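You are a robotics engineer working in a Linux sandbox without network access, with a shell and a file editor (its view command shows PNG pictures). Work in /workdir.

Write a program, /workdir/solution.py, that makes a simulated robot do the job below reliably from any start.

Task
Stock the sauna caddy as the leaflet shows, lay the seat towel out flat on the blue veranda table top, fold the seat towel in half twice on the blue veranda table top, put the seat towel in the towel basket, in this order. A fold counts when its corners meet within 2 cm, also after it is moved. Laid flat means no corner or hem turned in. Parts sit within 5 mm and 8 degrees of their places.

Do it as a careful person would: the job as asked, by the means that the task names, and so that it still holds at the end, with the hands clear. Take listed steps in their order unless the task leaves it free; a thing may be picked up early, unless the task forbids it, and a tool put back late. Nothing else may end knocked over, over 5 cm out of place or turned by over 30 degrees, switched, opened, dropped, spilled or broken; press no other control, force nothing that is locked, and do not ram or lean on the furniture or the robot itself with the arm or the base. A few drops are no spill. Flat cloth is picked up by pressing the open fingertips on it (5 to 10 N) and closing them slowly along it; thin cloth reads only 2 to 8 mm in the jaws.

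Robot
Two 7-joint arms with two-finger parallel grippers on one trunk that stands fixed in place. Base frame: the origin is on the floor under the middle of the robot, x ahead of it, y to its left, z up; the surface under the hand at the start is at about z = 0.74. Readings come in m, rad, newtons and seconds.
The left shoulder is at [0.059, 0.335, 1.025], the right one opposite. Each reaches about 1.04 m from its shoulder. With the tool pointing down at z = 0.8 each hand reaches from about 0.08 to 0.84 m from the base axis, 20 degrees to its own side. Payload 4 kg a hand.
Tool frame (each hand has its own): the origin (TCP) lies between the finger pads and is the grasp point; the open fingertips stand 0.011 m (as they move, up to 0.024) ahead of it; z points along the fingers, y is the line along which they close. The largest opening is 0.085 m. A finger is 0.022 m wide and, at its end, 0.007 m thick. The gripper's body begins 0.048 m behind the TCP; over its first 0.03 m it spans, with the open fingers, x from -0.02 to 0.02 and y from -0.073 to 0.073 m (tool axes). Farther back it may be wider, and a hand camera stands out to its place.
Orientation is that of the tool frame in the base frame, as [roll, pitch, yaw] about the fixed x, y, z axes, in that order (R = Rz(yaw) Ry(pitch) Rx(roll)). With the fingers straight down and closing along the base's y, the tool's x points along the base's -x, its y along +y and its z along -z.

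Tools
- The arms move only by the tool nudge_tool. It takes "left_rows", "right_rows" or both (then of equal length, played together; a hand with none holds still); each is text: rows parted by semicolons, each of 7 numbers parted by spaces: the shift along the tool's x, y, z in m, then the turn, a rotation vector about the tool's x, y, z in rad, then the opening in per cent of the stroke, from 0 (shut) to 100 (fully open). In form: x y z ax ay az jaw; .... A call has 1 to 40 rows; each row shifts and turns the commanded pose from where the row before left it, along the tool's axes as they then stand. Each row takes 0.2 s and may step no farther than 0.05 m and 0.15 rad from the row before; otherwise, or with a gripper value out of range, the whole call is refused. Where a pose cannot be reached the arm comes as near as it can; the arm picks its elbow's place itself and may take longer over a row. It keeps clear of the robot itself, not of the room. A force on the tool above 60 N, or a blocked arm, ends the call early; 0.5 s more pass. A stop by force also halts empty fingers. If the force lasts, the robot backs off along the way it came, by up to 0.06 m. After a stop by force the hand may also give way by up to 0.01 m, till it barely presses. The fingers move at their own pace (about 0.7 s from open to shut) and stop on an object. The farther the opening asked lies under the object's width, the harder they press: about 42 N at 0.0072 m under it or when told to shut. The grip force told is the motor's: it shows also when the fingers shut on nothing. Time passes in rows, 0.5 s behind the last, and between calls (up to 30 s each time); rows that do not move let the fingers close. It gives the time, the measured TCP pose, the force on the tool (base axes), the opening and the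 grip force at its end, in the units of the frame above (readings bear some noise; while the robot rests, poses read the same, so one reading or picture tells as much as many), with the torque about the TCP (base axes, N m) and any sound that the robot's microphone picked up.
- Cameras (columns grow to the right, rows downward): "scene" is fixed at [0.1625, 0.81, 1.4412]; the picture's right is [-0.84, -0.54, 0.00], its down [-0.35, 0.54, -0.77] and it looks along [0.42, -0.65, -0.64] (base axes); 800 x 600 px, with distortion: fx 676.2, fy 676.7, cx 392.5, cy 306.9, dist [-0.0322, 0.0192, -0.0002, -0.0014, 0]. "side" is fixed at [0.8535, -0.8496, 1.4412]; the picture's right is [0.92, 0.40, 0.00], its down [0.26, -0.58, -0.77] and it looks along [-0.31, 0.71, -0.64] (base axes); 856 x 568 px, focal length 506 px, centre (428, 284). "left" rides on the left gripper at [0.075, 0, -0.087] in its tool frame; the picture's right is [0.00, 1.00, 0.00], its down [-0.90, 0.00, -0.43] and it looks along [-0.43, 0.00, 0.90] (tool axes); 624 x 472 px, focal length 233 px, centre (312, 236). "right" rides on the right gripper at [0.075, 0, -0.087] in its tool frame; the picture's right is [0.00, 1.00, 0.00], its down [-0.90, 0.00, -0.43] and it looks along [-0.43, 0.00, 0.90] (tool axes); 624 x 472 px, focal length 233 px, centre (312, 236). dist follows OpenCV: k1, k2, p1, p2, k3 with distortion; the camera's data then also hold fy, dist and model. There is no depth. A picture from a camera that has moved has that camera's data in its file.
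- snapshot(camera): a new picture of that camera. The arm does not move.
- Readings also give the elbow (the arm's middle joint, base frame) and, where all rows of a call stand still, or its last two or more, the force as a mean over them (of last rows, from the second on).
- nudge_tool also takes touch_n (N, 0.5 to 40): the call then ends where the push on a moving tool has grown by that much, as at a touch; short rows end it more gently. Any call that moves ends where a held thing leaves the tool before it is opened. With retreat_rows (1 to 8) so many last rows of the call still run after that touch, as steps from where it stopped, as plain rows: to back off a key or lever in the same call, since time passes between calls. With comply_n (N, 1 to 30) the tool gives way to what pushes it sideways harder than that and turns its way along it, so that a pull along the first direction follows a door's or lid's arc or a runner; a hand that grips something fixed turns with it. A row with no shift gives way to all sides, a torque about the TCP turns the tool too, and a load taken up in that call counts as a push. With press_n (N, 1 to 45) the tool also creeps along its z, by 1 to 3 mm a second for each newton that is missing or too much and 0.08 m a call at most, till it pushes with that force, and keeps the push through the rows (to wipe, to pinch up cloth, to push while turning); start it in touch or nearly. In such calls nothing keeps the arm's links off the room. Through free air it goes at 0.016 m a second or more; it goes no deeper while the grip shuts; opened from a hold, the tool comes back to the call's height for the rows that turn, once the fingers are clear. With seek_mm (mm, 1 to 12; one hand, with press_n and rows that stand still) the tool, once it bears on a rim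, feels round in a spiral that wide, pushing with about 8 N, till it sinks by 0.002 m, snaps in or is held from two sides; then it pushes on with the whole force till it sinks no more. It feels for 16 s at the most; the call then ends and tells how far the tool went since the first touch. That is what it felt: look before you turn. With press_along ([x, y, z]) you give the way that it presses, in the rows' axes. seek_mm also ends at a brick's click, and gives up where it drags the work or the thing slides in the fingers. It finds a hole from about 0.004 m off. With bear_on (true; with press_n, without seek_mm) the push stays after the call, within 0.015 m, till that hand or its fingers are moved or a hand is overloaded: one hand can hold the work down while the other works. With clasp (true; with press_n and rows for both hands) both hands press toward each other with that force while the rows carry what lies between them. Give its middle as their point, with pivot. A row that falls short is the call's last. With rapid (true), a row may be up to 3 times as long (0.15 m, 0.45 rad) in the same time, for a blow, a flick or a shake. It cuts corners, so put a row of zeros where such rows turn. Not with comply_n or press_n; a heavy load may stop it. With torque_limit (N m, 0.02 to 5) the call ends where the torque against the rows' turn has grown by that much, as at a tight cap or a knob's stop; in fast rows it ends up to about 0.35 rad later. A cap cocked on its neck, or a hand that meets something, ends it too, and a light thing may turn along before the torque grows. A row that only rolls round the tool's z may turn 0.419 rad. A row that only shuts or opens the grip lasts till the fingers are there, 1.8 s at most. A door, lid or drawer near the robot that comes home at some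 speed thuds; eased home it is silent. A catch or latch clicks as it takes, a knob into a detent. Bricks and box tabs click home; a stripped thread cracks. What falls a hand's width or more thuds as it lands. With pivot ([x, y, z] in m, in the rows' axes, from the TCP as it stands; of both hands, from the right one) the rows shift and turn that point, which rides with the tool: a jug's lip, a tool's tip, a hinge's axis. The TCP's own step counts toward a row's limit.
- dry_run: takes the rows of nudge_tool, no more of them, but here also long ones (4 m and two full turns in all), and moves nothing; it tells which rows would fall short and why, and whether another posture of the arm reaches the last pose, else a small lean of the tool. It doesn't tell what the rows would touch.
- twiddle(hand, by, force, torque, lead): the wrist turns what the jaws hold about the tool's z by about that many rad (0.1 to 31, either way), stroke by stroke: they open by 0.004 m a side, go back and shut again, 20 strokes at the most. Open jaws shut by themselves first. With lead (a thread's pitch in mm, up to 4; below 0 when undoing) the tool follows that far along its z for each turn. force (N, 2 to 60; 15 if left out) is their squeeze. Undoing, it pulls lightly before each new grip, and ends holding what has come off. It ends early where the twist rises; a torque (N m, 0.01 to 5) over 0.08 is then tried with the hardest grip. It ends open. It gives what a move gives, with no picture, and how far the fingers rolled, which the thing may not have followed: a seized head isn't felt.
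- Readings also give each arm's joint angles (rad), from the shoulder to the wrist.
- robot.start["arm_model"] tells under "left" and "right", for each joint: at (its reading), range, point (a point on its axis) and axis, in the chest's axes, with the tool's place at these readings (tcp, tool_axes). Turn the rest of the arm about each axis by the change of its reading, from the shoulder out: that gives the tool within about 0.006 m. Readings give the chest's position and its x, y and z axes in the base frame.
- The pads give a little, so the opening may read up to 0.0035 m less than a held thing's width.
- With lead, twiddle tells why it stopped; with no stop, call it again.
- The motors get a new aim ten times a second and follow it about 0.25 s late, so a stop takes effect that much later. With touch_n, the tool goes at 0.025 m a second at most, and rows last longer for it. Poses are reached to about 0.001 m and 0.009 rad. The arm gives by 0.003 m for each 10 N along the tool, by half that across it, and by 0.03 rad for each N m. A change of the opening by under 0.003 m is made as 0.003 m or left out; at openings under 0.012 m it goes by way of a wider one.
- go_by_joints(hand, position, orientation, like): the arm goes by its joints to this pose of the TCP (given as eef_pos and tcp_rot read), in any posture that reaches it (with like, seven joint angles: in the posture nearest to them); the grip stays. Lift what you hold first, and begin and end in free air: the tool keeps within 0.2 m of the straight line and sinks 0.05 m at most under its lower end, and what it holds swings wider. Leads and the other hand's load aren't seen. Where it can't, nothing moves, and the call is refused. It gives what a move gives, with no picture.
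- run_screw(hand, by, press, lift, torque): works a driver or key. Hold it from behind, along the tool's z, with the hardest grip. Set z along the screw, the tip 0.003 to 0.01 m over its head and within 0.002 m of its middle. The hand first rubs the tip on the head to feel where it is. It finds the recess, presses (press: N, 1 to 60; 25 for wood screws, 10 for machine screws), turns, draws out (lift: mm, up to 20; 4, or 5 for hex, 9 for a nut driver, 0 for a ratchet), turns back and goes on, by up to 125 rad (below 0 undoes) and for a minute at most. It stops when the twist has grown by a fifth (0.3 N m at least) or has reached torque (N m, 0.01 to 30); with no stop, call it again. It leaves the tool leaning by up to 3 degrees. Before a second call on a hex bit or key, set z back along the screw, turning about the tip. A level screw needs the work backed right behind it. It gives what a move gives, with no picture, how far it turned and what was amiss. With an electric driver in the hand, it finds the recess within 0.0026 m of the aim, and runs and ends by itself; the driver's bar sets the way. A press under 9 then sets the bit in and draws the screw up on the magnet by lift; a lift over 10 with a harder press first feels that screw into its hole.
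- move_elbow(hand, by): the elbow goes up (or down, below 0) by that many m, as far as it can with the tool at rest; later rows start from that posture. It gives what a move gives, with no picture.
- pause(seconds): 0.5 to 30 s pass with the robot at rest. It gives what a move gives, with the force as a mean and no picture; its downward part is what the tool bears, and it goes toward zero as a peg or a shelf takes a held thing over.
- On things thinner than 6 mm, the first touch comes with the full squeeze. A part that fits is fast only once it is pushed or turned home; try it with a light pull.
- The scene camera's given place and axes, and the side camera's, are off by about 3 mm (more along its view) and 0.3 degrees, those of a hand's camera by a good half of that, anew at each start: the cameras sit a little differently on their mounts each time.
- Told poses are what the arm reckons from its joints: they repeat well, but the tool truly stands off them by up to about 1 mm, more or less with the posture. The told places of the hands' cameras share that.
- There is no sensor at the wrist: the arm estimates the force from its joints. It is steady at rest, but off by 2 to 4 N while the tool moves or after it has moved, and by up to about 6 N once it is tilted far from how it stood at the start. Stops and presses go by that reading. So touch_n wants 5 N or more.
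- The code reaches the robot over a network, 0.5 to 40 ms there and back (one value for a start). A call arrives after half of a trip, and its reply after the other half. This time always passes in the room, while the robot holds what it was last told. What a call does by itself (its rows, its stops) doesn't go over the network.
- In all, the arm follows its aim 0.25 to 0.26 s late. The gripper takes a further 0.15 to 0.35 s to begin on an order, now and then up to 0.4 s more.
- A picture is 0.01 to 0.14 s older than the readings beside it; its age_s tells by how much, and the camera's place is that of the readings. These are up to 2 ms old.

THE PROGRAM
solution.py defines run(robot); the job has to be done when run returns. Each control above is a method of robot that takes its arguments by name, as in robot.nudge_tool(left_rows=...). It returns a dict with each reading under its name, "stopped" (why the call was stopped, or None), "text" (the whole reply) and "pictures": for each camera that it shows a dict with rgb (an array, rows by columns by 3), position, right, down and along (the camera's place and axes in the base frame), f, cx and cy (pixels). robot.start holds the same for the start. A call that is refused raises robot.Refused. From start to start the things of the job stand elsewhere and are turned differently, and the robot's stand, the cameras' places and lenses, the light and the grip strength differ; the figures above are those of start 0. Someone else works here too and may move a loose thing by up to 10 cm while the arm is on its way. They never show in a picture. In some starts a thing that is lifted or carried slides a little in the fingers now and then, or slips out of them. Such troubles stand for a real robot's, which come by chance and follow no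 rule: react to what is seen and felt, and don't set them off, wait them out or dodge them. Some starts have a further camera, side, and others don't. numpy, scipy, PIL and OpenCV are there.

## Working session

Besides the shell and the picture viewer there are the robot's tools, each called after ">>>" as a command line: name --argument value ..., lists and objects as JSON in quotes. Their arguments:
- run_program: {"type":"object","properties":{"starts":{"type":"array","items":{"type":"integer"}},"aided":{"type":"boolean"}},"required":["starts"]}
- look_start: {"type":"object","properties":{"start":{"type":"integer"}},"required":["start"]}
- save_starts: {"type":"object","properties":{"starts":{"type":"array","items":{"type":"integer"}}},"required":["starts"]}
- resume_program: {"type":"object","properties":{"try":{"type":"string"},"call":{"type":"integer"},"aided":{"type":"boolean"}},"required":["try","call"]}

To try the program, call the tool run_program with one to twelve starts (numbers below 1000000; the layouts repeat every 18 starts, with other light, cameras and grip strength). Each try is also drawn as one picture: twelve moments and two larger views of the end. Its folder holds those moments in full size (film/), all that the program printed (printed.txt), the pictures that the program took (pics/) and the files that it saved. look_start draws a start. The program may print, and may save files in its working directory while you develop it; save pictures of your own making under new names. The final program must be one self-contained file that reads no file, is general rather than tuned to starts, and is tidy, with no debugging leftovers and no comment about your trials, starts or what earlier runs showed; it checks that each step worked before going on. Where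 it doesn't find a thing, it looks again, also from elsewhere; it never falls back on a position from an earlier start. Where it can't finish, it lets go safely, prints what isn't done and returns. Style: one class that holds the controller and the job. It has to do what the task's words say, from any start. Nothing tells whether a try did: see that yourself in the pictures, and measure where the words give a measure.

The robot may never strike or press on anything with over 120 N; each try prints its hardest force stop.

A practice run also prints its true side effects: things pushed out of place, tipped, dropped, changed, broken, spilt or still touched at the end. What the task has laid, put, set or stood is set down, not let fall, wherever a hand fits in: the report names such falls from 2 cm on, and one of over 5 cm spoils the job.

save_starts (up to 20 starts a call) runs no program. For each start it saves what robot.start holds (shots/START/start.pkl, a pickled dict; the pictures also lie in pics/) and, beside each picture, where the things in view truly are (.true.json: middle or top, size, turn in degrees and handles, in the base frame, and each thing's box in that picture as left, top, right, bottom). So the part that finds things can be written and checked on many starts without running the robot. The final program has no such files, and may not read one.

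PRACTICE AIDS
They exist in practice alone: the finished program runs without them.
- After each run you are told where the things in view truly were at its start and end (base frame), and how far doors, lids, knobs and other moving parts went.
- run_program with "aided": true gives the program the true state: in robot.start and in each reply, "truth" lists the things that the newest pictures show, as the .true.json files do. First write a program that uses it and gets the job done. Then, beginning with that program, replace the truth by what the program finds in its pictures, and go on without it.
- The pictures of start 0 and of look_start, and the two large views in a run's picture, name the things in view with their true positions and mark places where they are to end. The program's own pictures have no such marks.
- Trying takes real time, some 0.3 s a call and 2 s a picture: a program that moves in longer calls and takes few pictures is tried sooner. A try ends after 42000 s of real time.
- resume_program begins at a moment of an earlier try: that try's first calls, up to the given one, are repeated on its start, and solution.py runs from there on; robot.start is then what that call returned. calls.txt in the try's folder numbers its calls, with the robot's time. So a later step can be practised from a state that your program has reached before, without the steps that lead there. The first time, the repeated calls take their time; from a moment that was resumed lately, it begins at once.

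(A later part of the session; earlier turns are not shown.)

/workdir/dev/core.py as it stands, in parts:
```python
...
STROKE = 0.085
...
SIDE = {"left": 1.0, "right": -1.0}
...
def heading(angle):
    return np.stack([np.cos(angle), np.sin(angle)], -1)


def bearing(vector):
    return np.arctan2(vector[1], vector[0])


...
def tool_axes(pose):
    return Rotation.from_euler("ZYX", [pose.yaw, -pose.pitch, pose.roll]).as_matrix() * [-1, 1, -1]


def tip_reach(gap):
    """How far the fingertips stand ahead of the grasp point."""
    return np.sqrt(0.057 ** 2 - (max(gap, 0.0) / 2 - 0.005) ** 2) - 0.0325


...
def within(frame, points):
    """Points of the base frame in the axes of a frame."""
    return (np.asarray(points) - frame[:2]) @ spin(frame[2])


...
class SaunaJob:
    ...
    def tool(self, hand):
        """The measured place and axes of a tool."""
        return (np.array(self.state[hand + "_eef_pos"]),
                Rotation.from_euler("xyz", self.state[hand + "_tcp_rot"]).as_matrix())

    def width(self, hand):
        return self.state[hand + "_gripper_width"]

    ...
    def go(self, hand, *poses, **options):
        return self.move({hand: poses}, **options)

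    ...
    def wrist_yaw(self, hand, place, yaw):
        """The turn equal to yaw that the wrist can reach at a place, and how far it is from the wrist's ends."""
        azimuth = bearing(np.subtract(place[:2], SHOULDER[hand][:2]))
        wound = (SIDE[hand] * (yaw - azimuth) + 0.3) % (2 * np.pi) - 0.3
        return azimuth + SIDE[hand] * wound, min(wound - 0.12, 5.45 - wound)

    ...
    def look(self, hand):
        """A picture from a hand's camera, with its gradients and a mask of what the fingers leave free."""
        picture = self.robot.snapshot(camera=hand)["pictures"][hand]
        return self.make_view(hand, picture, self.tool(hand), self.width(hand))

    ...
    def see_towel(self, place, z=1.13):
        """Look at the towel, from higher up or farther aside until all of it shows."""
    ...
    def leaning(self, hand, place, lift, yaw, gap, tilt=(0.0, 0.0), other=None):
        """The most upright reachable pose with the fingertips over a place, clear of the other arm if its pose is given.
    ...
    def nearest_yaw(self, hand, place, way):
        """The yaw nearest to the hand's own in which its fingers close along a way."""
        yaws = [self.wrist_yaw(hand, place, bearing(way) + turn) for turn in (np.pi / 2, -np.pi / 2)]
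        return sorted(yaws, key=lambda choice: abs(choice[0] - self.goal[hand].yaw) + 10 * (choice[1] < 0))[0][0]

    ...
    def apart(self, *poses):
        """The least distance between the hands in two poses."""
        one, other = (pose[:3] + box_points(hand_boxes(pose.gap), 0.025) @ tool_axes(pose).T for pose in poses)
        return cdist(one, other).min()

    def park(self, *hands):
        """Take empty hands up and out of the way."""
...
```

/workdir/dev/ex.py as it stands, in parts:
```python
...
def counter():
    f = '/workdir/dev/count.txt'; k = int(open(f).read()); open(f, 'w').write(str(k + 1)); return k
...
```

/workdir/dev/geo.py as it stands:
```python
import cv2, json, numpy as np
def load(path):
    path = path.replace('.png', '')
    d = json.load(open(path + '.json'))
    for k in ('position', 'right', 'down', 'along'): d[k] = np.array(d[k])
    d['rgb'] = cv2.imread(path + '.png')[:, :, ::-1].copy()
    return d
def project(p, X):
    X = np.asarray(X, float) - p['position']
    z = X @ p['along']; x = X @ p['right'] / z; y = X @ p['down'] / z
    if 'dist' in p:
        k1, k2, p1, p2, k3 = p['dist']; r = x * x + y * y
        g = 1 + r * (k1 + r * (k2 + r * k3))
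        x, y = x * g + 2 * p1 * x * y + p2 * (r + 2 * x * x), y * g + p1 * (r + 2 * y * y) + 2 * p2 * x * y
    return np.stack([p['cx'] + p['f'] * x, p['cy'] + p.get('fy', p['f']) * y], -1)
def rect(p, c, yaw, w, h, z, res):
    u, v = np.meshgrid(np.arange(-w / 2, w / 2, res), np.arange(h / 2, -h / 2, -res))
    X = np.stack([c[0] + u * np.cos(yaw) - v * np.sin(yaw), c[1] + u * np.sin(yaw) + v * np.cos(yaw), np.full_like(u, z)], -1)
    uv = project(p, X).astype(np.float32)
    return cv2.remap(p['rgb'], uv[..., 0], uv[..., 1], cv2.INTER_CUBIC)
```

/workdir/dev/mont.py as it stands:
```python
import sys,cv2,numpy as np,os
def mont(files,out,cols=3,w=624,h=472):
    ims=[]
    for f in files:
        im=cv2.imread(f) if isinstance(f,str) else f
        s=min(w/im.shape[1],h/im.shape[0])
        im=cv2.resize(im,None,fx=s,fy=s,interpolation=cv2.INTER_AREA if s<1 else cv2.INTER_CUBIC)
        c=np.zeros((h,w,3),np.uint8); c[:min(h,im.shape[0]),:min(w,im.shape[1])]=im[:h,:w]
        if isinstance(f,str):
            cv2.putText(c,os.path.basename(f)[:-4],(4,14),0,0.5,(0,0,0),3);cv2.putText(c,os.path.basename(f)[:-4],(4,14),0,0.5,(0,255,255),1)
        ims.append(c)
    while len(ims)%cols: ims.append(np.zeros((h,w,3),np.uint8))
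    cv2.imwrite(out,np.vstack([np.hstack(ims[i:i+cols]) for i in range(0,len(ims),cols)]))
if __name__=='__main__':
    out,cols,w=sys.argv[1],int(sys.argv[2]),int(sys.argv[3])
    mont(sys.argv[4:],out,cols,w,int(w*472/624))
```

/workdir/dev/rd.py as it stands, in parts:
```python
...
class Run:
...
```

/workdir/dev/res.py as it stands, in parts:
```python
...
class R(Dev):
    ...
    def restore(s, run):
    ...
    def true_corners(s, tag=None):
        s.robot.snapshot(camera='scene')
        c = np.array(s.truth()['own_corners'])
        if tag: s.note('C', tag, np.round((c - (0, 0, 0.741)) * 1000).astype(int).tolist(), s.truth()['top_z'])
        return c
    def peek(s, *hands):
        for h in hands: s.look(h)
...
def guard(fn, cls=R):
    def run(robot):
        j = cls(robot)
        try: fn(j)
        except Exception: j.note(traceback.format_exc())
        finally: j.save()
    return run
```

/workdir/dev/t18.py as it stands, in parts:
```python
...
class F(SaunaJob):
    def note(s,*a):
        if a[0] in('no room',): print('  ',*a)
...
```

```bash
cd /workdir; cat dev/ir14.py dev/devjob.py dev/res.py; cat dev/tw3.py
```

```text
from ex import *
def main(j):
    j.restore('012_start11'); k = counter(); v = VARIANTS[k % len(VARIANTS)]
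    j.__dict__.update(BASE); j.__dict__.update(v); j.note('VAR', v)
    corners = j.lies_as(j.see_towel(j.site + (0.1, -0.08), 1.08), (TOWEL[1], TOWEL[0] / 2), 0.03, 0.04); j.true_corners('half'); j.note(corners)
    j.fold_second(corners)
    corners = quarter(j, 'fold')
    if not j.STOW: return
    inward = heading(j.basket[2] - np.pi / 2); way = unit(inward + (0, -1)); place = j.basket[:2] - BASKET[1] / 2 * inward - 0.16 * way
    j.turn_stack(corners, place, way)
    corners = j.lies_as(j.see_towel(place, 1.0), np.array(TOWEL) / 2, 0.06, 0.07); j.true_corners('turned')
    j.stow(corners)
    j.look_down('right', j.basket[:2], 0.95); j.note('== stowed', spread(j.true_corners('stowed')))
BASE = dict(LANDING=0.04, DEPTH2=0.048, INSET2=0.018, OVER=0.004, IRON=(0.013,), SLANT=0.5, PIN=0.16, DEPTH3=0.05, LIFT3=0.062, STOW=False)
VARIANTS = [{}, dict(SLANT=0.9, PIN=0.17)]
run = guard(main)
import sys, pickle, time, json, traceback
sys.path.insert(0, '/workdir/dev')
from core import *
import core
np.set_printoptions(suppress=True, linewidth=200, precision=4)
NAMES = {'first can': 'berry cordial can', 'second can': 'berry cordial can', 'green bottle': 'green scent bottle', 'brown bottle': 'brown scent bottle',
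         'grey bottle': 'grey scent bottle', 'balm pot': 'foot balm pot', 'soap': 'round yellow soap', 'brush': 'round bath brush'}

def watchdog(limit):
    """Ends a practice try that takes too long."""
    import threading, os, signal, faulthandler
    def late(*a): raise TimeoutError('watchdog')
    try:
        signal.signal(signal.SIGALRM, late); signal.alarm(int(limit))
    except ValueError:
        pass
    t = threading.Timer(limit + 120, lambda: os._exit(3)); t.daemon = True; t.start()

class Spy:
    """Logs every call of the robot."""
    def __init__(s, robot):
        s._r = robot; s.start = robot.start; s.Refused = robot.Refused; s.n = 0; s.truth = robot.start.get('truth'); s.t = robot.start.get('t', 0)
        s.f = open('log.txt', 'w', buffering=1); s.t0 = time.time()
    def __getattr__(s, name):
        fn = getattr(s._r, name)
        def call(**kw):
            r = fn(**kw); s.n += 1
            if r.get('truth') and (name == 'snapshot' or not s.truth): s.truth = r['truth']
            s.t = r.get('t', s.t)
            if r.get('stopped') and 'as much as was asked' not in r['stopped']: print(f'  [{s.n}] STOP', r['stopped'][:200], file=s.f)
            for l in r['text'].split('\n'):
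                if name != 'dry_run' and any(k in l for k in ('out of reach', 'sound', 'heard', 'thud', 'click')): print(f'  [{s.n}] !!', l[:200], file=s.f)
            return r
        return call

class Dev(SaunaJob):
    LIMIT = 3300
    def __init__(s, robot):
        s.views = []; watchdog(s.LIMIT)
        super().__init__(Spy(robot))
    def note(s, *a):
        print(f'[{s.robot.n} v{len(s.views) - 1} t{s.robot.t:.0f} r{time.time() - s.robot.t0:.0f}]', *a, file=s.robot.f)
    def look(s, hand):
        v = super().look(hand)
        s.views.append(dict(hand=hand, tool=v['tool'], gap=s.width(hand), truth=s.robot.truth, mount=s.mount[hand].copy(), n=s.robot.n, goal=dict(s.goal),
                            tools={h: s.tool(h) for h in SIDE}, by=sys._getframe(1).f_code.co_name))
        v['index'] = len(s.views) - 1; s.save()
        return v
    def save(s):
        pickle.dump(s.views, open('views.pkl', 'wb'))
    def things(s, name):
        return [t for t in s.robot.truth if t['name'] == name] if s.robot.truth else []
"""set a job up for a resumed try"""
from devjob import *
import re
class R(Dev):
    DEPTH=0.002; INSET=0.012; GAP=0.04; ROUNDS=6; FOLD_GAP=0.04
    def restore(s, run):
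        log = open(f'/workdir/runs/{run}/log.txt').read(); f = lambda t: np.array(t.split(), float)
        m = re.findall(r'calibrated \[(.*?)\] \S+ \[(.*?)\]', log)[-1]
        s.caddy = f(m[0]); s.mount['left'] = f(m[1]) / 1000
        s.leaflet = f(re.findall(r'leaflet \[(.*?)\]', log)[-1]); s.basket = f(re.findall(r'basket \[(.*?)\]', log)[-1])
        s.front = float(re.findall(r'front ([\d.]+)', log)[-1]); s.site = f(re.findall(r'site \[(.*?)\]', log)[-1])
        s.stocked = list(PARTS)
        s.note('calibrated', s.caddy, 1, s.mount['left'] * 1000); s.note('leaflet', s.leaflet); s.note('front', s.front, 'basket', s.basket); s.note('site', s.site); s.note('STOCKED')
        for h in SIDE:
            s.goal[h] = s.goal[h]._replace(yaw=s.wrist_yaw(h, s.goal[h], s.goal[h].yaw)[0])
    def truth(s):
        return (s.things('seat towel') or [None])[0]
    def tell(s, tag):
        t = s.truth()
        if t: s.note('T', tag, 'open', t['lies_open'], 'top', t['top_z'], t['own_corners'])
    def true_corners(s, tag=None):
        s.robot.snapshot(camera='scene')
        c = np.array(s.truth()['own_corners'])
        if tag: s.note('C', tag, np.round((c - (0, 0, 0.741)) * 1000).astype(int).tolist(), s.truth()['top_z'])
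        return c
    def peek(s, *hands):
        for h in hands: s.look(h)
    def side(s, place, way=(0.0, 1.0), hand='right', lean=0.55, lift=0.05):
        way = np.array(way); old = s.goal[hand]
        yaw = s.wrist_yaw(hand, place, bearing(way))[0]
        s.go(hand, s.leaning(hand, place, 0.13, yaw, STROKE), s.leaning(hand, place, lift, yaw, STROKE, lean * way), rest=2); s.look(hand)
        s.go(hand, s.leaning(hand, place, 0.13, yaw, STROKE))
    def scene(s):
        s.robot.snapshot(camera='scene')
def guard(fn, cls=R):
    def run(robot):
        j = cls(robot)
        try: fn(j)
        except Exception: j.note(traceback.format_exc())
        finally: j.save()
    return run
from devjob import *
import os, re
class T(Dev):
    DEPTH=0.002; INSET=0.012; GAP=0.04; ROUNDS=6
    def truth(s):
        return (s.things('seat towel') or [None])[0]
    def tell(s, tag):
        t = s.truth()
        if t: s.note('T', tag, 'open', t['lies_open'], 'top', t['top_z'], t['own_corners'])
    def peek(s, *hands):
        for h in hands: s.look(h)
    def scene(s):
        s.robot.snapshot(camera='scene')
def number():
    m = re.search(r'start(\d+)', os.getcwd()); return int(m.group(1)) if m else 0
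class V(T):
    def release(s, way):
        s.peek(*SIDE)
        fwd = lambda d, **k: s.hold._replace(x=s.hold.x + d * way[0], y=s.hold.y + d * way[1], **k)
        if s.REL == 0: s.carry(fwd(0.018), gap=0.036, rest=3)
        else:
            s.carry(s.hold, gap=0.016, rest=2)
            s.carry(fwd(0.035, lift=s.hold.lift - 0.001), gap=0.016, pace=0.01, rest=1)
        s.carry(s.hold._replace(lift=0.15), gap=s.goal['left'].gap)
        s.park(*SIDE)
def sheet(j, size, tag):
    c = j.see_towel(j.site, 1.05); j.tell(tag)
    q = j.lies_as(c, size, 0.008)
    return q if q is not None else j.lies_as(c, size, 0.03)
def run(robot):
    j = V(robot); k = number()
    j.REL = int(k % 3 == 2); j.FOLD_GAP = (0.04, 0.03)[k % 2]
    try:
        j.note('VAR', j.FOLD_GAP, j.REL)
        j.home('right')
        ok = j.stock_caddy(); j.note('STOCKED', ok)
        j.park('left')
        if ok and j.find_site():
            c = j.spread_towel()
            if c is None: c = sheet(j, TOWEL, 'last')
            if c is not None and j.fold(c, TOWEL, np.array([-1.0, 0])):
                half = (TOWEL[1], TOWEL[0] / 2)
                c = sheet(j, half, 'half')
                if c is not None and j.fold(c, half, np.array([0, -1.0])):
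                    c = sheet(j, np.array(TOWEL) / 2, 'quarter')
                    if c is not None:
                        j.stow(c); j.look_down('right', j.basket[:2], 1.0); j.tell('stowed')
    except Exception:
        j.note(traceback.format_exc())
    finally:
        j.save()
```

```bash
cd /workdir; cat dev/ex.py; cat dev/zoom.py; cat solution.py; tail -n +7 runs/046_start11/log.txt | grep -v touch | cut -c1-220
```

```text
from res import *
def counter():
    f = '/workdir/dev/count.txt'; k = int(open(f).read()); open(f, 'w').write(str(k + 1)); return k
def squeeze(j, poses, final, depth=0.0035, drift=(0.0, 0.0), touch=True):
    """press and close to a final gap"""
    closing = {}
    for hand, pose in poses.items():
        if touch: j.go(hand, pose._replace(z=pose.z - 0.008), touch_n=6)
        level = j.tool(hand)[0][2] - depth if touch else pose.z
        gaps = np.linspace(pose.gap, final, 2 + int((pose.gap - final) / 0.0055))
        sag = np.array([tip_reach(g) for g in gaps]); levels = level + 0.85 * np.r_[0, sag[:-1] - sag[0]]
        shut = np.r_[0, pose.gap - gaps[:-1]]
        closing[hand] = [pose._replace(x=pose.x + 0.001 * (k % 2) + drift[0] * d, y=pose.y + drift[1] * d, z=z, gap=gap) for k, (z, gap, d) in enumerate(zip(levels, gaps, shut))]
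    j.move(closing, rest=3)
    j.note('squeeze', round(final, 3), [(j.width(h), j.state[h + '_ft_force'][2]) for h in poses])
    return {h: p[-1] for h, p in closing.items()}
def ease(j, last, top=0.02):
    j.move({h: [p._replace(z=p.z + rise) for rise in np.geomspace(0.0015, top, 9)] for h, p in last.items()}, rest=1)
    j.note('eased', [j.width(h) for h in last])
def pressed(j, poses, final, force=7, drift=0.0):
    """touch, then close under a steady push"""
    for hand, pose in poses.items(): j.go(hand, pose._replace(z=pose.z - 0.008), touch_n=6)
    gap = next(iter(poses.values())).gap
    gaps = np.r_[np.linspace(gap, final, 2 + int((gap - final) / 0.007)), final, final]
    j.state = j.robot.nudge_tool(**{h + '_rows': '; '.join(f'{0.001 * (-1) ** k} 0 0 0 0 0 {100 * g / STROKE:.1f}' for k, g in enumerate(gaps)) for h in poses}, press_n=force)
    j.note('pressed', final, [(j.width(h), j.state[h + '_ft_force'][2]) for h in poses])
    for h in poses: j.resync(h); j.goal[h] = j.goal[h]._replace(gap=final)
    return {h: j.goal[h] for h in poses}
def leaned(j, hold, gap, lean):
    """hands at a hold, leaning toward -y about the fingertips"""
    out = {}
    for h, p in j.hands_at(hold, gap).items():
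        q = p._replace(roll=lean * np.sign(np.cos(p.yaw))); shift = tip_reach(gap) * (tool_axes(p)[:, 2] - tool_axes(q)[:, 2])
        out[h] = Pose(*(q[:3] + shift + (gap / 2 + 0.007) * abs(np.sin(lean)) * UP), *q[3:])
    return out
def along(j, steps, **k):
    P = [leaned(j, *s) for s in steps]; j.hold = steps[-1][0]
    return j.move({h: [p[h] for p in P] for h in SIDE}, **k)
def tilted_at(j, hold, gap, tilt):
    """hands at a hold with the fingers pointing a little along the horizontal vector tilt (its length is the angle)"""
    out = {}
    for h, p in j.hands_at(hold, gap).items():
        a = np.linalg.norm(tilt); axes = Rotation.from_rotvec(np.cross(-UP, raised(tilt, 0.0))).as_matrix() @ tool_axes(p)
        yaw, pitch, roll = Rotation.from_matrix(axes * [-1, 1, -1]).as_euler('ZYX')
        low = lambda A: np.abs(A[2, :2]) @ (0.011, gap / 2 + 0.007)
        shift = tip_reach(gap) * (tool_axes(p)[:, 2] - axes[:, 2]) + (low(axes) - low(tool_axes(p))) * UP
        out[h] = Pose(*(p[:3] + shift), p.yaw + wrap(yaw - p.yaw), -pitch, roll, gap)
    return out
def path(j, steps, **k):
    P = [tilted_at(j, *s) for s in steps]; j.hold = steps[-1][0]
    return j.move({h: [p[h] for p in P] for h in SIDE}, **k)
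def spread(c):
    return int(1000 * cdist(c, c).max())
def quarter(j, tag):
    corners = j.lies_as(j.see_towel(j.site, 1.0), np.array(TOWEL) / 2, 0.06, 0.07); j.note('==', tag, spread(j.true_corners(tag))); return corners
def edge_pinch(j, a, b, inward, d, tilt, inset=0.014, beyond=0.012, depth=0.0035):
    """a: right end, b: left end"""
    way = unit(b - a); gap = d + beyond; mid = (d - beyond) / 2 * inward
    grip = hold_between(*raised([b - inset * way + mid, a + inset * way + mid], 0.0))
    j.note('twist', j.choose_twist([grip], gap), j.twist)
    def pinch(poses, press=True):
        tilted = tilted_at(j, grip, gap, tilt * inward)
        j.move({h: [p._replace(z=p.z + 0.02)] for h, p in tilted.items()}); j.peek('right')
        last = squeeze(j, tilted, d / 2, depth, drift=inward / 2); j.peek('right')
        last = squeeze(j, last, 0.0, drift=inward / 2, touch=False); j.true_corners('p2')
        ease(j, last); j.peek(*SIDE)
        return True
    j.pinch = pinch
    j.pinch_pair(grip, gap)
    j.hold = shifted(j.hold, gap / 2 * inward)
def tip_pose(j, hand, place, lift, yaw, gap, tilt):
    """fingertips' middle over place, lowest point at lift, fingers pointing along the horizontal vector tilt"""
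    up = tool_axes(Pose(0, 0, 0, yaw)); axes = Rotation.from_rotvec(np.cross(-UP, raised(np.array(tilt, float), 0.0))).as_matrix() @ up
    y, pitch, roll = Rotation.from_matrix(axes * [-1, 1, -1]).as_euler('ZYX')
    tips = raised(place, TABLE + lift + np.abs(axes[2, :2]) @ (0.011, gap / 2 + 0.007))
    return Pose(*(tips - tip_reach(gap) * axes[:, 2]), yaw + wrap(y - yaw), -pitch, roll, gap)
def sides(j):
    c = j.lies_as(j.see_towel(j.site, 1.05), (TOWEL[1], TOWEL[0] / 2), 0.03, 0.04); j.true_corners('half')
    return [sorted(side, key=lambda p: p[0]) for side in np.split(c[np.argsort(c[:, 1])], 2)]
def line(ends, depth, lift, inset=0.016):
    way = unit(ends[1] - ends[0]); off = depth * leftward(way)
    return hold_between(*raised([ends[0] + inset * way + off, ends[1] - inset * way + off], lift))
"""zoom.py cols width run[:i,j] ... : close-ups between the fingertips (all peeks by default)"""
from rd import *
ims=[]
for a in sys.argv[3:]:
    d,_,idx=a.partition(':'); r=Run(d)
    for i in [int(i) for i in idx.split(',')] if idx else [i for i,m in enumerate(r.meta) if m['by']=='peek']:
        im=cv2.imread(r.files[i])[195:365,202:422]; im=cv2.resize(im,None,fx=2,fy=2,interpolation=cv2.INTER_CUBIC); im=np.clip(255*(im/255)**0.7,0,255).astype(np.uint8)
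        cv2.putText(im,'%s v%d %s %.1f'%(os.path.basename(r.d).replace('start','s'),i,r.meta[i]['hand'][0],1000*r.meta[i]['gap']),(2,18),0,0.65,(0,255,255),2); ims.append(im)
w=int(sys.argv[2]); mont(ims,'/workdir/v/a.png',int(sys.argv[1]),w,int(w*170/220))
import sys; sys.path.insert(0, '/workdir/dev')
from ir14 import run
[4 v1 t433 r3] sheet [10.  4. -2.  4.] stray 5.6 area 1.043
[5 v1 t433 r4] C half [[324, -54, 1], [326, -56, 16], [653, -54, 19], [660, -50, 7]] 0.76
[5 v1 t433 r4] [[ 0.3234 -0.0597]
 [ 0.6638 -0.0597]
 [ 0.6569  0.1593]
 [ 0.3286  0.1593]]
[12 v1 t455 r42] shut [(0.0076, [2.8, 0.2, 6.2]), (0.004, [5.5, -0.8, 6.0])]
[13 v1 t458 r55] eased [0.0061, 0.004]
[17 v3 t462 r76] C over [[330, -59, 0], [333, -60, 16], [409, -55, 98], [411, -50, 75]] 0.841
[18 v4 t462 r77] edge left [0.3282 0.1414] 0.0031601209136260175
[19 v5 t462 r78] edge right [ 0.3238 -0.0417] 0.015244712235039416
[21 v5 t464 r89] C down [[329, -59, 0], [333, -59, 20], [383, -51, 43], [384, -47, 20]] 0.787
[23 v5 t465 r96] C open [[326, -60, 0], [328, -61, 17], [361, -38, 50], [365, -42, 24]] 0.791
[26 v7 t466 r101] near Hold(x=np.float64(0.33520511672065134), y=np.float64(0.04960425029517476), lift=np.float64(0.0), angle=np.float64(1.6128469230770222), span=np.float64(0.18350807359739793), tilt=0.0)
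[30 v8 t479 r109] iron [ 0.44  0.09  0.77  4.08  0.2  -0.    0.03] [ 0.38 -0.    0.82 -3.77  0.   -0.41  0.02] 0.03792173369532832
[33 v8 t489 r118] pin [1.2, 1.7, 9.1] 0.002761187725185854
[36 v8 t494 r134] C skim 0.013 [[326, -60, 0], [325, -64, 7], [322, -52, 9], [349, -50, 6]] 0.762
[45 v11 t518 r152] sheet [ 6.  2. 14.  6.] stray 8.5 area 1.091
[46 v11 t518 r153] C fold [[326, -60, 0], [325, -64, 7], [322, -52, 9], [349, -50, 6]] 0.762
[46 v11 t518 r153] == fold 27
```

```bash
cd /workdir; cat > dev/ir15.py <<'E'
from ex import *
def trial(j, cloth, point, inward, depth, tilt, press, hand='right'):
    pts = within((*point, bearing(inward)), cloth.outline); pts = pts[(np.abs(pts[:, 1]) < 0.012) & (np.abs(pts[:, 0]) < 0.03)]
    edge = np.array(point) + np.median(pts[:, 0]) * inward
    gap = depth + 0.012; place = edge + (depth - gap / 2) * inward
    yaw = j.nearest_yaw(hand, place, inward)
    pose = j.leaning(hand, place, 0.0, yaw, gap, tilt * inward)
    j.go(hand, pose._replace(z=pose.z + 0.07), pose._replace(z=pose.z + 0.015), rest=1)
    j.go(hand, pose._replace(z=pose.z - 0.006), touch_n=6)
    z0 = j.tool(hand)[0][2]
    gaps = np.linspace(gap, 0.0, 1 + round(gap / 0.004)); late = np.r_[gaps[0], gaps[:-1]]
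    sag = np.abs(tool_axes(pose)[2, 1:]) @ [late / 2, [tip_reach(g) for g in late]]
    levels = z0 - press + 0.8 * (sag - sag[0])
    places = pose[:2] + np.outer(gap - late, inward) / 2 + np.outer(np.arange(len(gaps)) % 2, 0.001 * heading(pose.yaw))
    path = [Pose(*p, z, *pose[3:6], g) for p, z, g in zip(places, levels, gaps)]
    half = int(len(path) * 0.6)
    j.go(hand, *path[:half]); f1 = j.state[hand + '_ft_force'][2]; j.peek(hand)
    j.go(hand, *path[half:], rest=3); w0 = j.width(hand); f2 = j.state[hand + '_ft_force'][2]
    j.go(hand, *(path[-1]._replace(z=path[-1].z + r) for r in np.geomspace(0.0015, 0.015, 5)), rest=1); j.peek(hand)
    j.note('R', np.round(edge, 3), 'depth', depth, 'tilt', tilt, 'press', press, 'touch', round(1000 * (z0 - pose.z), 1), 'F', f1, f2, 'w', w0, j.width(hand))
    j.go(hand, path[-1]._replace(z=path[-1].z + 0.006), path[-1]._replace(z=path[-1].z + 0.006, gap=0.03), rest=2)
    j.go(hand, path[-1]._replace(z=path[-1].z + 0.07, gap=0.03))
def main(j):
    j.restore('012_start11'); k = counter()
    cloth = j.see_towel(j.site + (0.1, -0.08), 1.08); j.true_corners('half'); j.park('left')
    X, Y = np.array([1.0, 0]), np.array([0, 1.0])
    sites = [((0.657, 0.11), -X), ((0.657, 0.04), -X), ((0.57, -0.055), Y), ((0.49, -0.055), Y), ((0.41, -0.055), Y), ((0.66, -0.036), -X)]
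    for site, v in zip(sites, VARIANTS[k]):
        trial(j, cloth, *site, *v)
    j.park('right'); j.see_towel(j.site + (0.1, -0.08), 1.0); j.true_corners('end')
VARIANTS = [[(0.02, 0.08, 0.0035), (0.028, 0.08, 0.0035), (0.02, 0.08, 0.0035), (0.028, 0.08, 0.0035), (0.024, 0.03, 0.0035), (0.024, 0.08, 0.0035)]]
run = guard(main)
E
echo 0 > dev/count.txt; sed -i 's/ir14/ir15/' solution.py
```

```text
(no output)
```

>>> resume_program --try "033_start11" --call 248 --aided true

```text
start 11: the program ran to its end; ended at 526 s after 68 calls; force stops 0; side effects: none; picture: runs/047_start11/film.png
truly, at the start (base frame, m): sauna caddy middle [0.518, 0.431, 0.751], turned -89.0 degrees; brown scent bottle middle [0.473, 0.252, 0.785], turned -10.0 degrees; green scent bottle middle [0.456, 0.054, 0.785], turned 76.0 degrees; grey scent bottle middle [0.583, 0.138, 0.785], turned 20.0 degrees; foot balm pot middle [0.299, 0.191, 0.766], turned 135.0 degrees; round yellow soap middle [0.364, 0.019, 0.758], turned -65.0 degrees; round bath brush middle [0.482, 0.181, 0.773], turned -59.0 degrees; berry cordial can middle [0.591, 0.212, 0.786], turned 46.0 degrees; berry cordial can middle [0.641, -0.006, 0.786], turned 26.0 degrees; seat towel middle [0.446, -0.115, 0.759], its own corners [[0.456, -0.01, 0.741], [0.511, -0.158, 0.741], [0.392, -0.23, 0.742], [0.347, -0.063, 0.756]], 27% lying open; blue veranda table top top [0.62, -0.05, 0.74], turned -90.0 degrees; towel basket top [0.538, -0.43, 0.745], turned -114.0 degrees; towel basket middle [0.538, -0.43, 0.76], turned -114.0 degrees; sauna caddy leaflet middle [0.83, 0.223, 0.873], turned -95.0 degrees
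truly, at the end (base frame, m): sauna caddy middle [0.518, 0.431, 0.751], turned -89.0 degrees; brown scent bottle middle [0.561, 0.468, 0.793], turned -92.0 degrees; green scent bottle middle [0.563, 0.397, 0.793], turned 136.0 degrees; grey scent bottle middle [0.483, 0.466, 0.793], turned 19.0 degrees; foot balm pot middle [0.484, 0.395, 0.774], turned 135.0 degrees; round yellow soap middle [0.405, 0.463, 0.766], turned -65.0 degrees; round bath brush middle [0.407, 0.393, 0.781], turned -59.0 degrees; berry cordial can middle [0.639, 0.399, 0.794], turned 39.0 degrees; berry cordial can middle [0.637, 0.47, 0.794], turned 25.0 degrees; seat towel middle [0.489, 0.04, 0.743], its own corners [[0.324, -0.058, 0.741], [0.339, -0.066, 0.756], [0.644, -0.067, 0.757], [0.654, -0.062, 0.749]], 47% lying open; blue veranda table top top [0.62, -0.05, 0.74], turned -90.0 degrees; towel basket top [0.538, -0.43, 0.745], turned -114.0 degrees; towel basket middle [0.538, -0.43, 0.76], turned -114.0 degrees; sauna caddy leaflet middle [0.83, 0.223, 0.873], turned -95.0 degrees
```

```bash
cd /workdir; tail -n +7 runs/047_start11/log.txt | cut -c1-220; python dev/zoom.py 4 400 047_start11
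```

```text
[13 v3 t447 r27] R [0.658 0.11 ] depth 0.02 tilt 0.08 press 0.0035 touch 2.3 F 5.2 9.4 w 0.0065 0.0029
[22 v5 t459 r60] R [0.661 0.04 ] depth 0.028 tilt 0.08 press 0.0035 touch -0.3 F 2.7 10.2 w 0.0101 0.0043
  [27] STOP stopped in row 5 (right hand): the held thing left the tool; the commanded pose is now the measured one
[31 v7 t475 r104] R [ 0.57 -0.06] depth 0.02 tilt 0.08 press 0.0035 touch 0.1 F 0.7 8.7 w 0.0122 0.0022
[40 v9 t487 r140] R [ 0.49  -0.061] depth 0.028 tilt 0.08 press 0.0035 touch -0.0 F 6.9 11.3 w 0.0029 0.0029
[49 v11 t500 r185] R [ 0.41 -0.06] depth 0.024 tilt 0.03 press 0.0035 touch 1.2 F 8.0 14.1 w 0.0036 0.0022
[58 v13 t514 r225] R [ 0.664 -0.036] depth 0.024 tilt 0.08 press 0.0035 touch -0.1 F 3.6 9.9 w 0.0047 0.0007
[68 v16 t526 r240] C end [[324, -58, 0], [339, -66, 15], [644, -67, 16], [654, -62, 8]] 0.757
```

View /workdir/v/a.png

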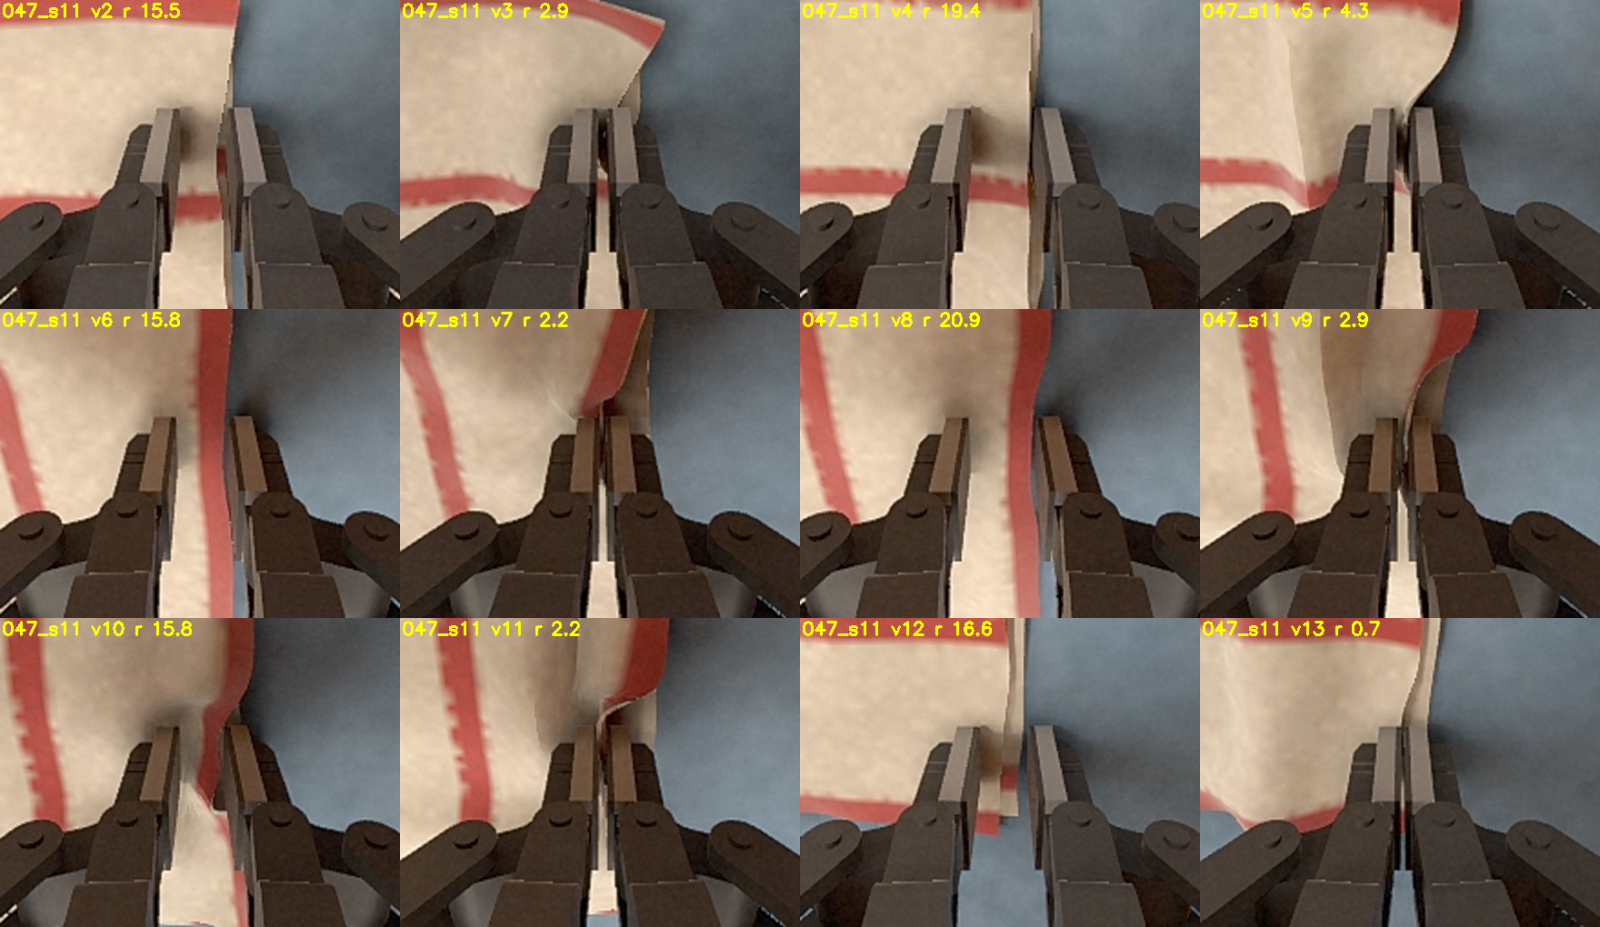

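```bash
cd /workdir; cat dev/sidev.py; python - <<'E'
import sys; sys.path.insert(0,'/workdir/dev')
from rd import *
ims=[]
for d in ('045_start11','046_start11'):
    r=Run(d)
    for i,m in enumerate(r.meta):
        if m['by']=='side':
            im=cv2.imread(r.files[i]); print(d,i,im.shape, m['tool'][0])
            im=cv2.resize(im[190:400,60:330],None,fx=3,fy=3,interpolation=cv2.INTER_CUBIC); ims.append(np.clip(255*(im/255)**0.8,0,255).astype(np.uint8))
mont(ims,'/workdir/v/a.png',2,810,630)
E
```

```text
"""sidev.py cols width run ... : the side views"""
from rd import *
ims=[]
for a in sys.argv[3:]:
    r=Run(a)
    for i,m in enumerate(r.meta):
        if m['by']=='side':
            im=cv2.imread(r.files[i])[40:260,62:562]; im=cv2.resize(im,None,fx=2,fy=2,interpolation=cv2.INTER_CUBIC)
            cv2.putText(im,'%s v%d'%(os.path.basename(r.d),i),(2,24),0,0.9,(0,255,255),2); ims.append(im)
w=int(sys.argv[2]); mont(ims,'/workdir/v/a.png',int(sys.argv[1]),w,int(w*220/500))
045_start11 8 (472, 624, 3) [ 0.4227 -0.0111  0.8063]
045_start11 10 (472, 624, 3) [ 0.4225 -0.0108  0.8062]
046_start11 8 (472, 624, 3) [ 0.4278 -0.0076  0.806 ]
046_start11 10 (472, 624, 3) [ 0.428  -0.0068  0.8063]
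```

View /workdir/v/a.png

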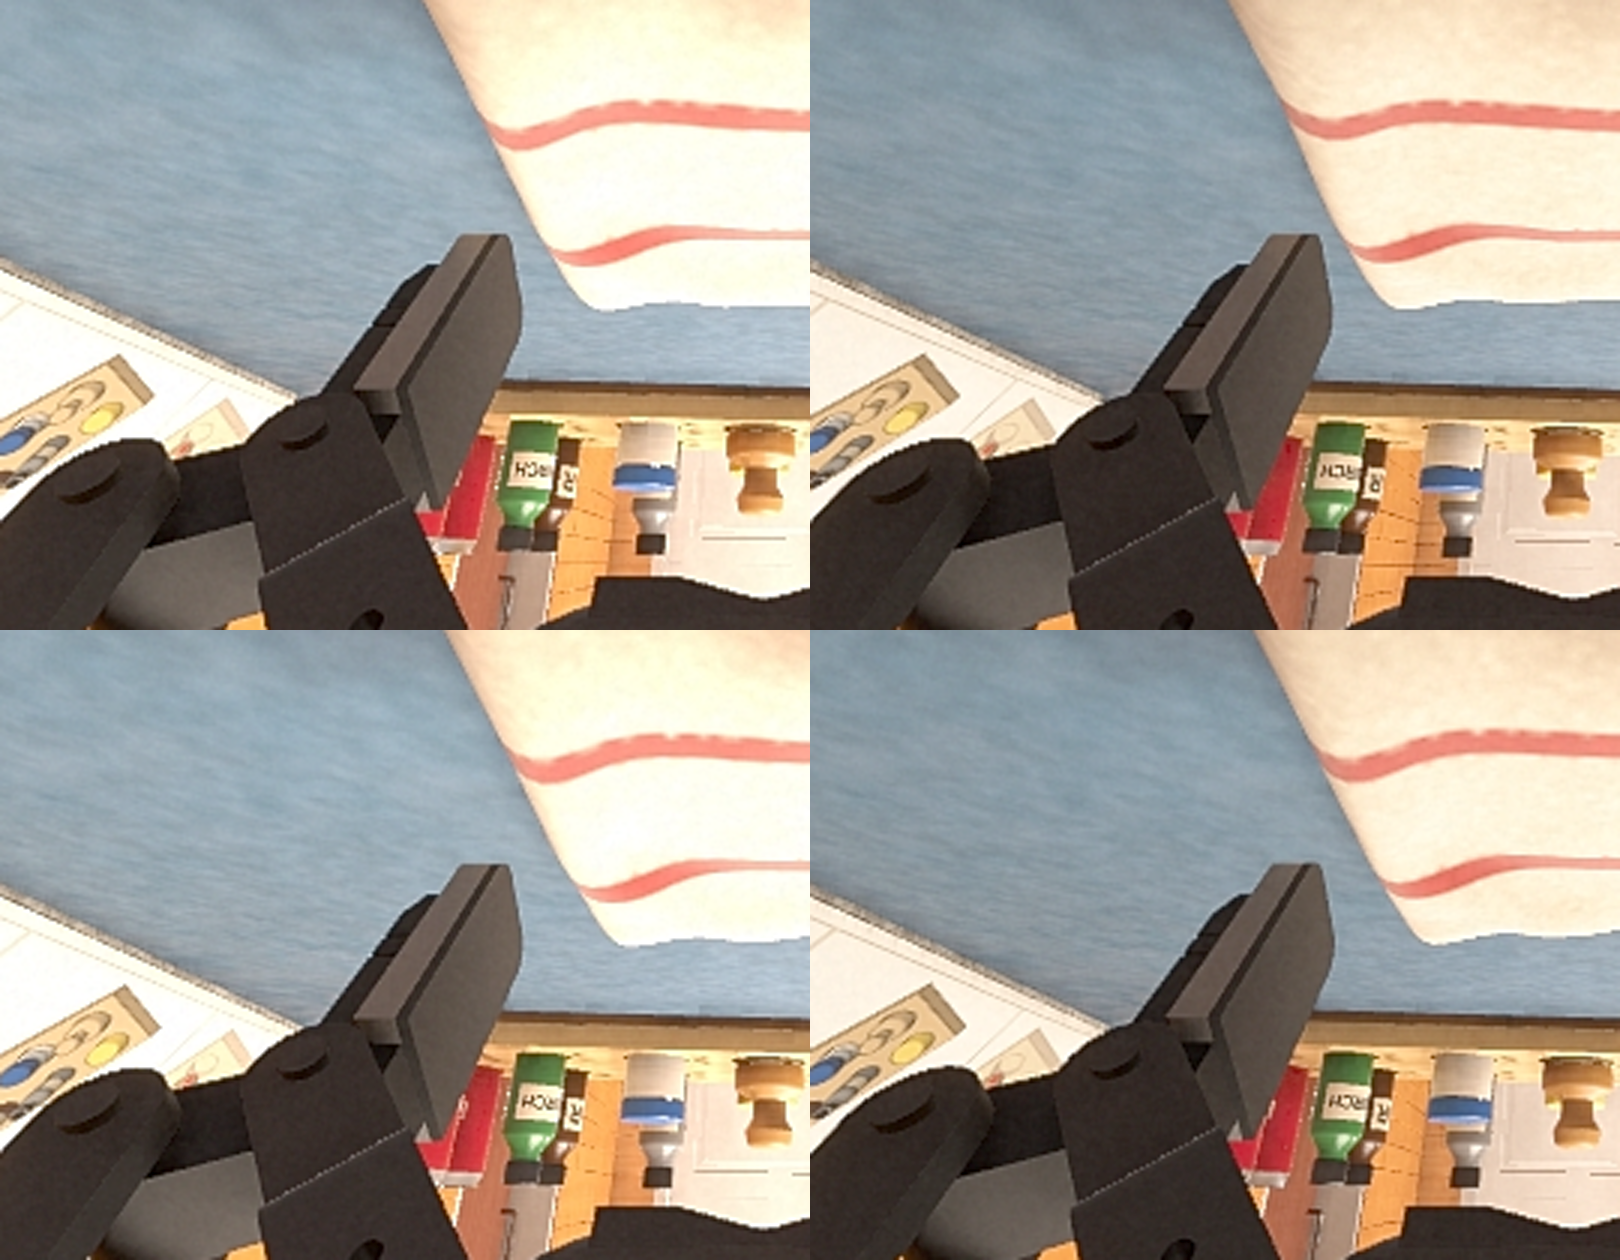

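```bash
cd /workdir; python - <<'E'
import sys; sys.path.insert(0,'/workdir/dev')
from rd import *
ims=[]
for d in ('045_start11','046_start11'):
    r=Run(d)
    for i,m in enumerate(r.meta):
        if m['by']=='side':
            im=cv2.imread(r.files[i])
            im=cv2.resize(im[30:190,370:600][::-1,::-1],None,fx=3.4,fy=3.4,interpolation=cv2.INTER_CUBIC); ims.append(np.clip(255*(im/255)**1.6,0,255).astype(np.uint8))
mont(ims,'/workdir/v/a.png',2,700,487)
E
```

```text
(no output)
```

View /workdir/v/a.png

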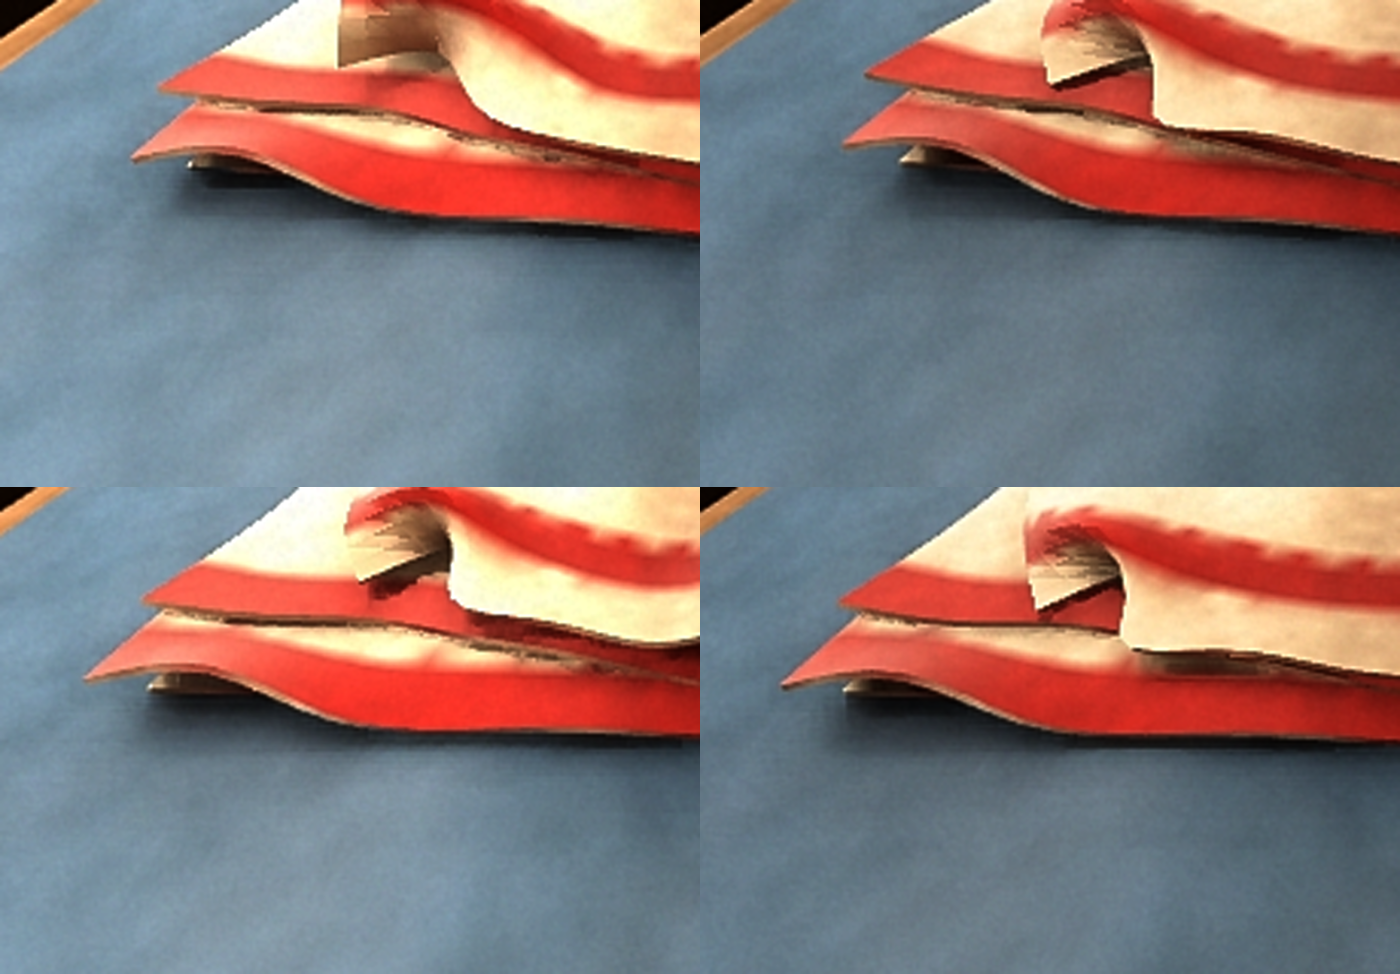

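```bash
cd /workdir
cat > dev/ir16.py <<'E'
from ex import *
def watch(j, tag):
    j.watch(); j.true_corners(tag)
class W(R):
    def watch(s): s.look('right')
def main(j):
    j.restore('012_start11'); k = counter(); v = VARIANTS[k]
    c = j.true_corners('half')[0][:2]; inward = np.array([1.0, 0]); edge = c + (0, 0.014)
    j.park(*SIDE); way = np.array([0, 1.0]); place = c + (0.02, -0.115)
    yaw = j.wrist_yaw('right', place, bearing(way))[0]
    eye = j.leaning('right', place, 0.015, yaw, STROKE, 0.55 * way)
    j.go('right', j.leaning('right', place, 0.13, yaw, STROKE), eye, rest=1)
    gap = 0.07
    at = lambda along, lift, g=gap, tilt=0.13: j.leaning('left', edge + (along + g / 2) * inward, lift, np.pi / 2, g, tilt * inward)
    j.note('apart', j.apart(eye, at(-0.008, 0)))
    j.go('left', at(-0.008, 0.13), at(-0.008, 0.015), rest=1)
    j.go('left', at(-0.008, -0.006), touch_n=6); dz = j.tool('left')[0][2] - at(-0.008, 0).z; j.note('dz', dz)
    for leg in v['arc']:
        j.go('left', *(at(a / 1000, dz + h / 1000) for a, h in leg), pace=0.005, rest=1); watch(j, str(leg[-1]))
    a, h = v['arc'][-1][-1]
    j.go('left', at((a - 25) / 1000, h / 1000 + 0.005), rest=2); watch(j, 'back')
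    mid = v['mid']
    j.go('left', at(mid - 0.035, 0.012, 0.07, 0.0), rest=1); watch(j, 'straddle')
    j.go('left', *(at(mid - g / 2, 0.012, g, 0.0) for g in np.linspace(0.07, 0, 9)), rest=3); watch(j, 'shut'); j.note('w', j.width('left'))
    j.go('left', at(mid + 0.02, 0.04, 0.0, 0.0), rest=1); watch(j, 'up'); j.note('w', j.width('left'))
VARIANTS = [dict(arc=[[(3, 0.3)], [(7, 6), (12, 12)], [(19, 19), (27, 25)], [(37, 30), (48, 32)]], mid=0.036)]
run = guard(main, W)
E
cat > dev/wv.py <<'E'
"""wv.py cols width run [x0 y0 x1 y1] : the watching camera's views, upright"""
from rd import *
r=Run(sys.argv[3]); x0,y0,x1,y1=[int(a) for a in sys.argv[4:8]] or (200,170,420,330); ims=[]
for i,m in enumerate(r.meta):
    if m['by']=='watch':
        im=cv2.imread(r.files[i])[y0:y1,x0:x1][::-1,::-1]; im=cv2.resize(im,None,fx=3,fy=3,interpolation=cv2.INTER_CUBIC)
        cv2.putText(im,'v%d'%i,(2,24),0,0.9,(0,255,255),2); ims.append(im)
w=int(sys.argv[2]); mont(ims,'/workdir/v/a.png',int(sys.argv[1]),w,int(w*(y1-y0)/(x1-x0)))
E
echo 0 > dev/count.txt; sed -i 's/ir15/ir16/' solution.py
```

```text
(no output)
```

>>> resume_program --try "033_start11" --call 248 --aided true

```text
start 11: the program ran to its end; ended at 461 s after 30 calls; force stops 0; side effects: none; picture: runs/048_start11/film.png
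truly, at the start (base frame, m): sauna caddy middle [0.518, 0.431, 0.751], turned -89.0 degrees; brown scent bottle middle [0.473, 0.252, 0.785], turned -10.0 degrees; green scent bottle middle [0.456, 0.054, 0.785], turned 76.0 degrees; grey scent bottle middle [0.583, 0.138, 0.785], turned 20.0 degrees; foot balm pot middle [0.299, 0.191, 0.766], turned 135.0 degrees; round yellow soap middle [0.364, 0.019, 0.758], turned -65.0 degrees; round bath brush middle [0.482, 0.181, 0.773], turned -59.0 degrees; berry cordial can middle [0.591, 0.212, 0.786], turned 46.0 degrees; berry cordial can middle [0.641, -0.006, 0.786], turned 26.0 degrees; seat towel middle [0.446, -0.115, 0.759], its own corners [[0.456, -0.01, 0.741], [0.511, -0.158, 0.741], [0.392, -0.23, 0.742], [0.347, -0.063, 0.756]], 27% lying open; blue veranda table top top [0.62, -0.05, 0.74], turned -90.0 degrees; towel basket top [0.538, -0.43, 0.745], turned -114.0 degrees; towel basket middle [0.538, -0.43, 0.76], turned -114.0 degrees; sauna caddy leaflet middle [0.83, 0.223, 0.873], turned -95.0 degrees
truly, at the end (base frame, m): sauna caddy middle [0.518, 0.431, 0.751], turned -89.0 degrees; brown scent bottle middle [0.561, 0.468, 0.793], turned -92.0 degrees; green scent bottle middle [0.563, 0.397, 0.793], turned 136.0 degrees; grey scent bottle middle [0.483, 0.466, 0.793], turned 19.0 degrees; foot balm pot middle [0.484, 0.395, 0.774], turned 135.0 degrees; round yellow soap middle [0.405, 0.463, 0.766], turned -65.0 degrees; round bath brush middle [0.407, 0.393, 0.781], turned -59.0 degrees; berry cordial can middle [0.639, 0.399, 0.794], turned 39.0 degrees; berry cordial can middle [0.637, 0.47, 0.794], turned 25.0 degrees; seat towel middle [0.491, 0.046, 0.743], its own corners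 [[0.327, -0.056, 0.741], [0.341, -0.047, 0.767], [0.653, -0.054, 0.76], [0.66, -0.05, 0.748]], 49% lying open; blue veranda table top top [0.62, -0.05, 0.74], turned -90.0 degrees; towel basket top [0.538, -0.43, 0.745], turned -114.0 degrees; towel basket middle [0.538, -0.43, 0.76], turned -114.0 degrees
```

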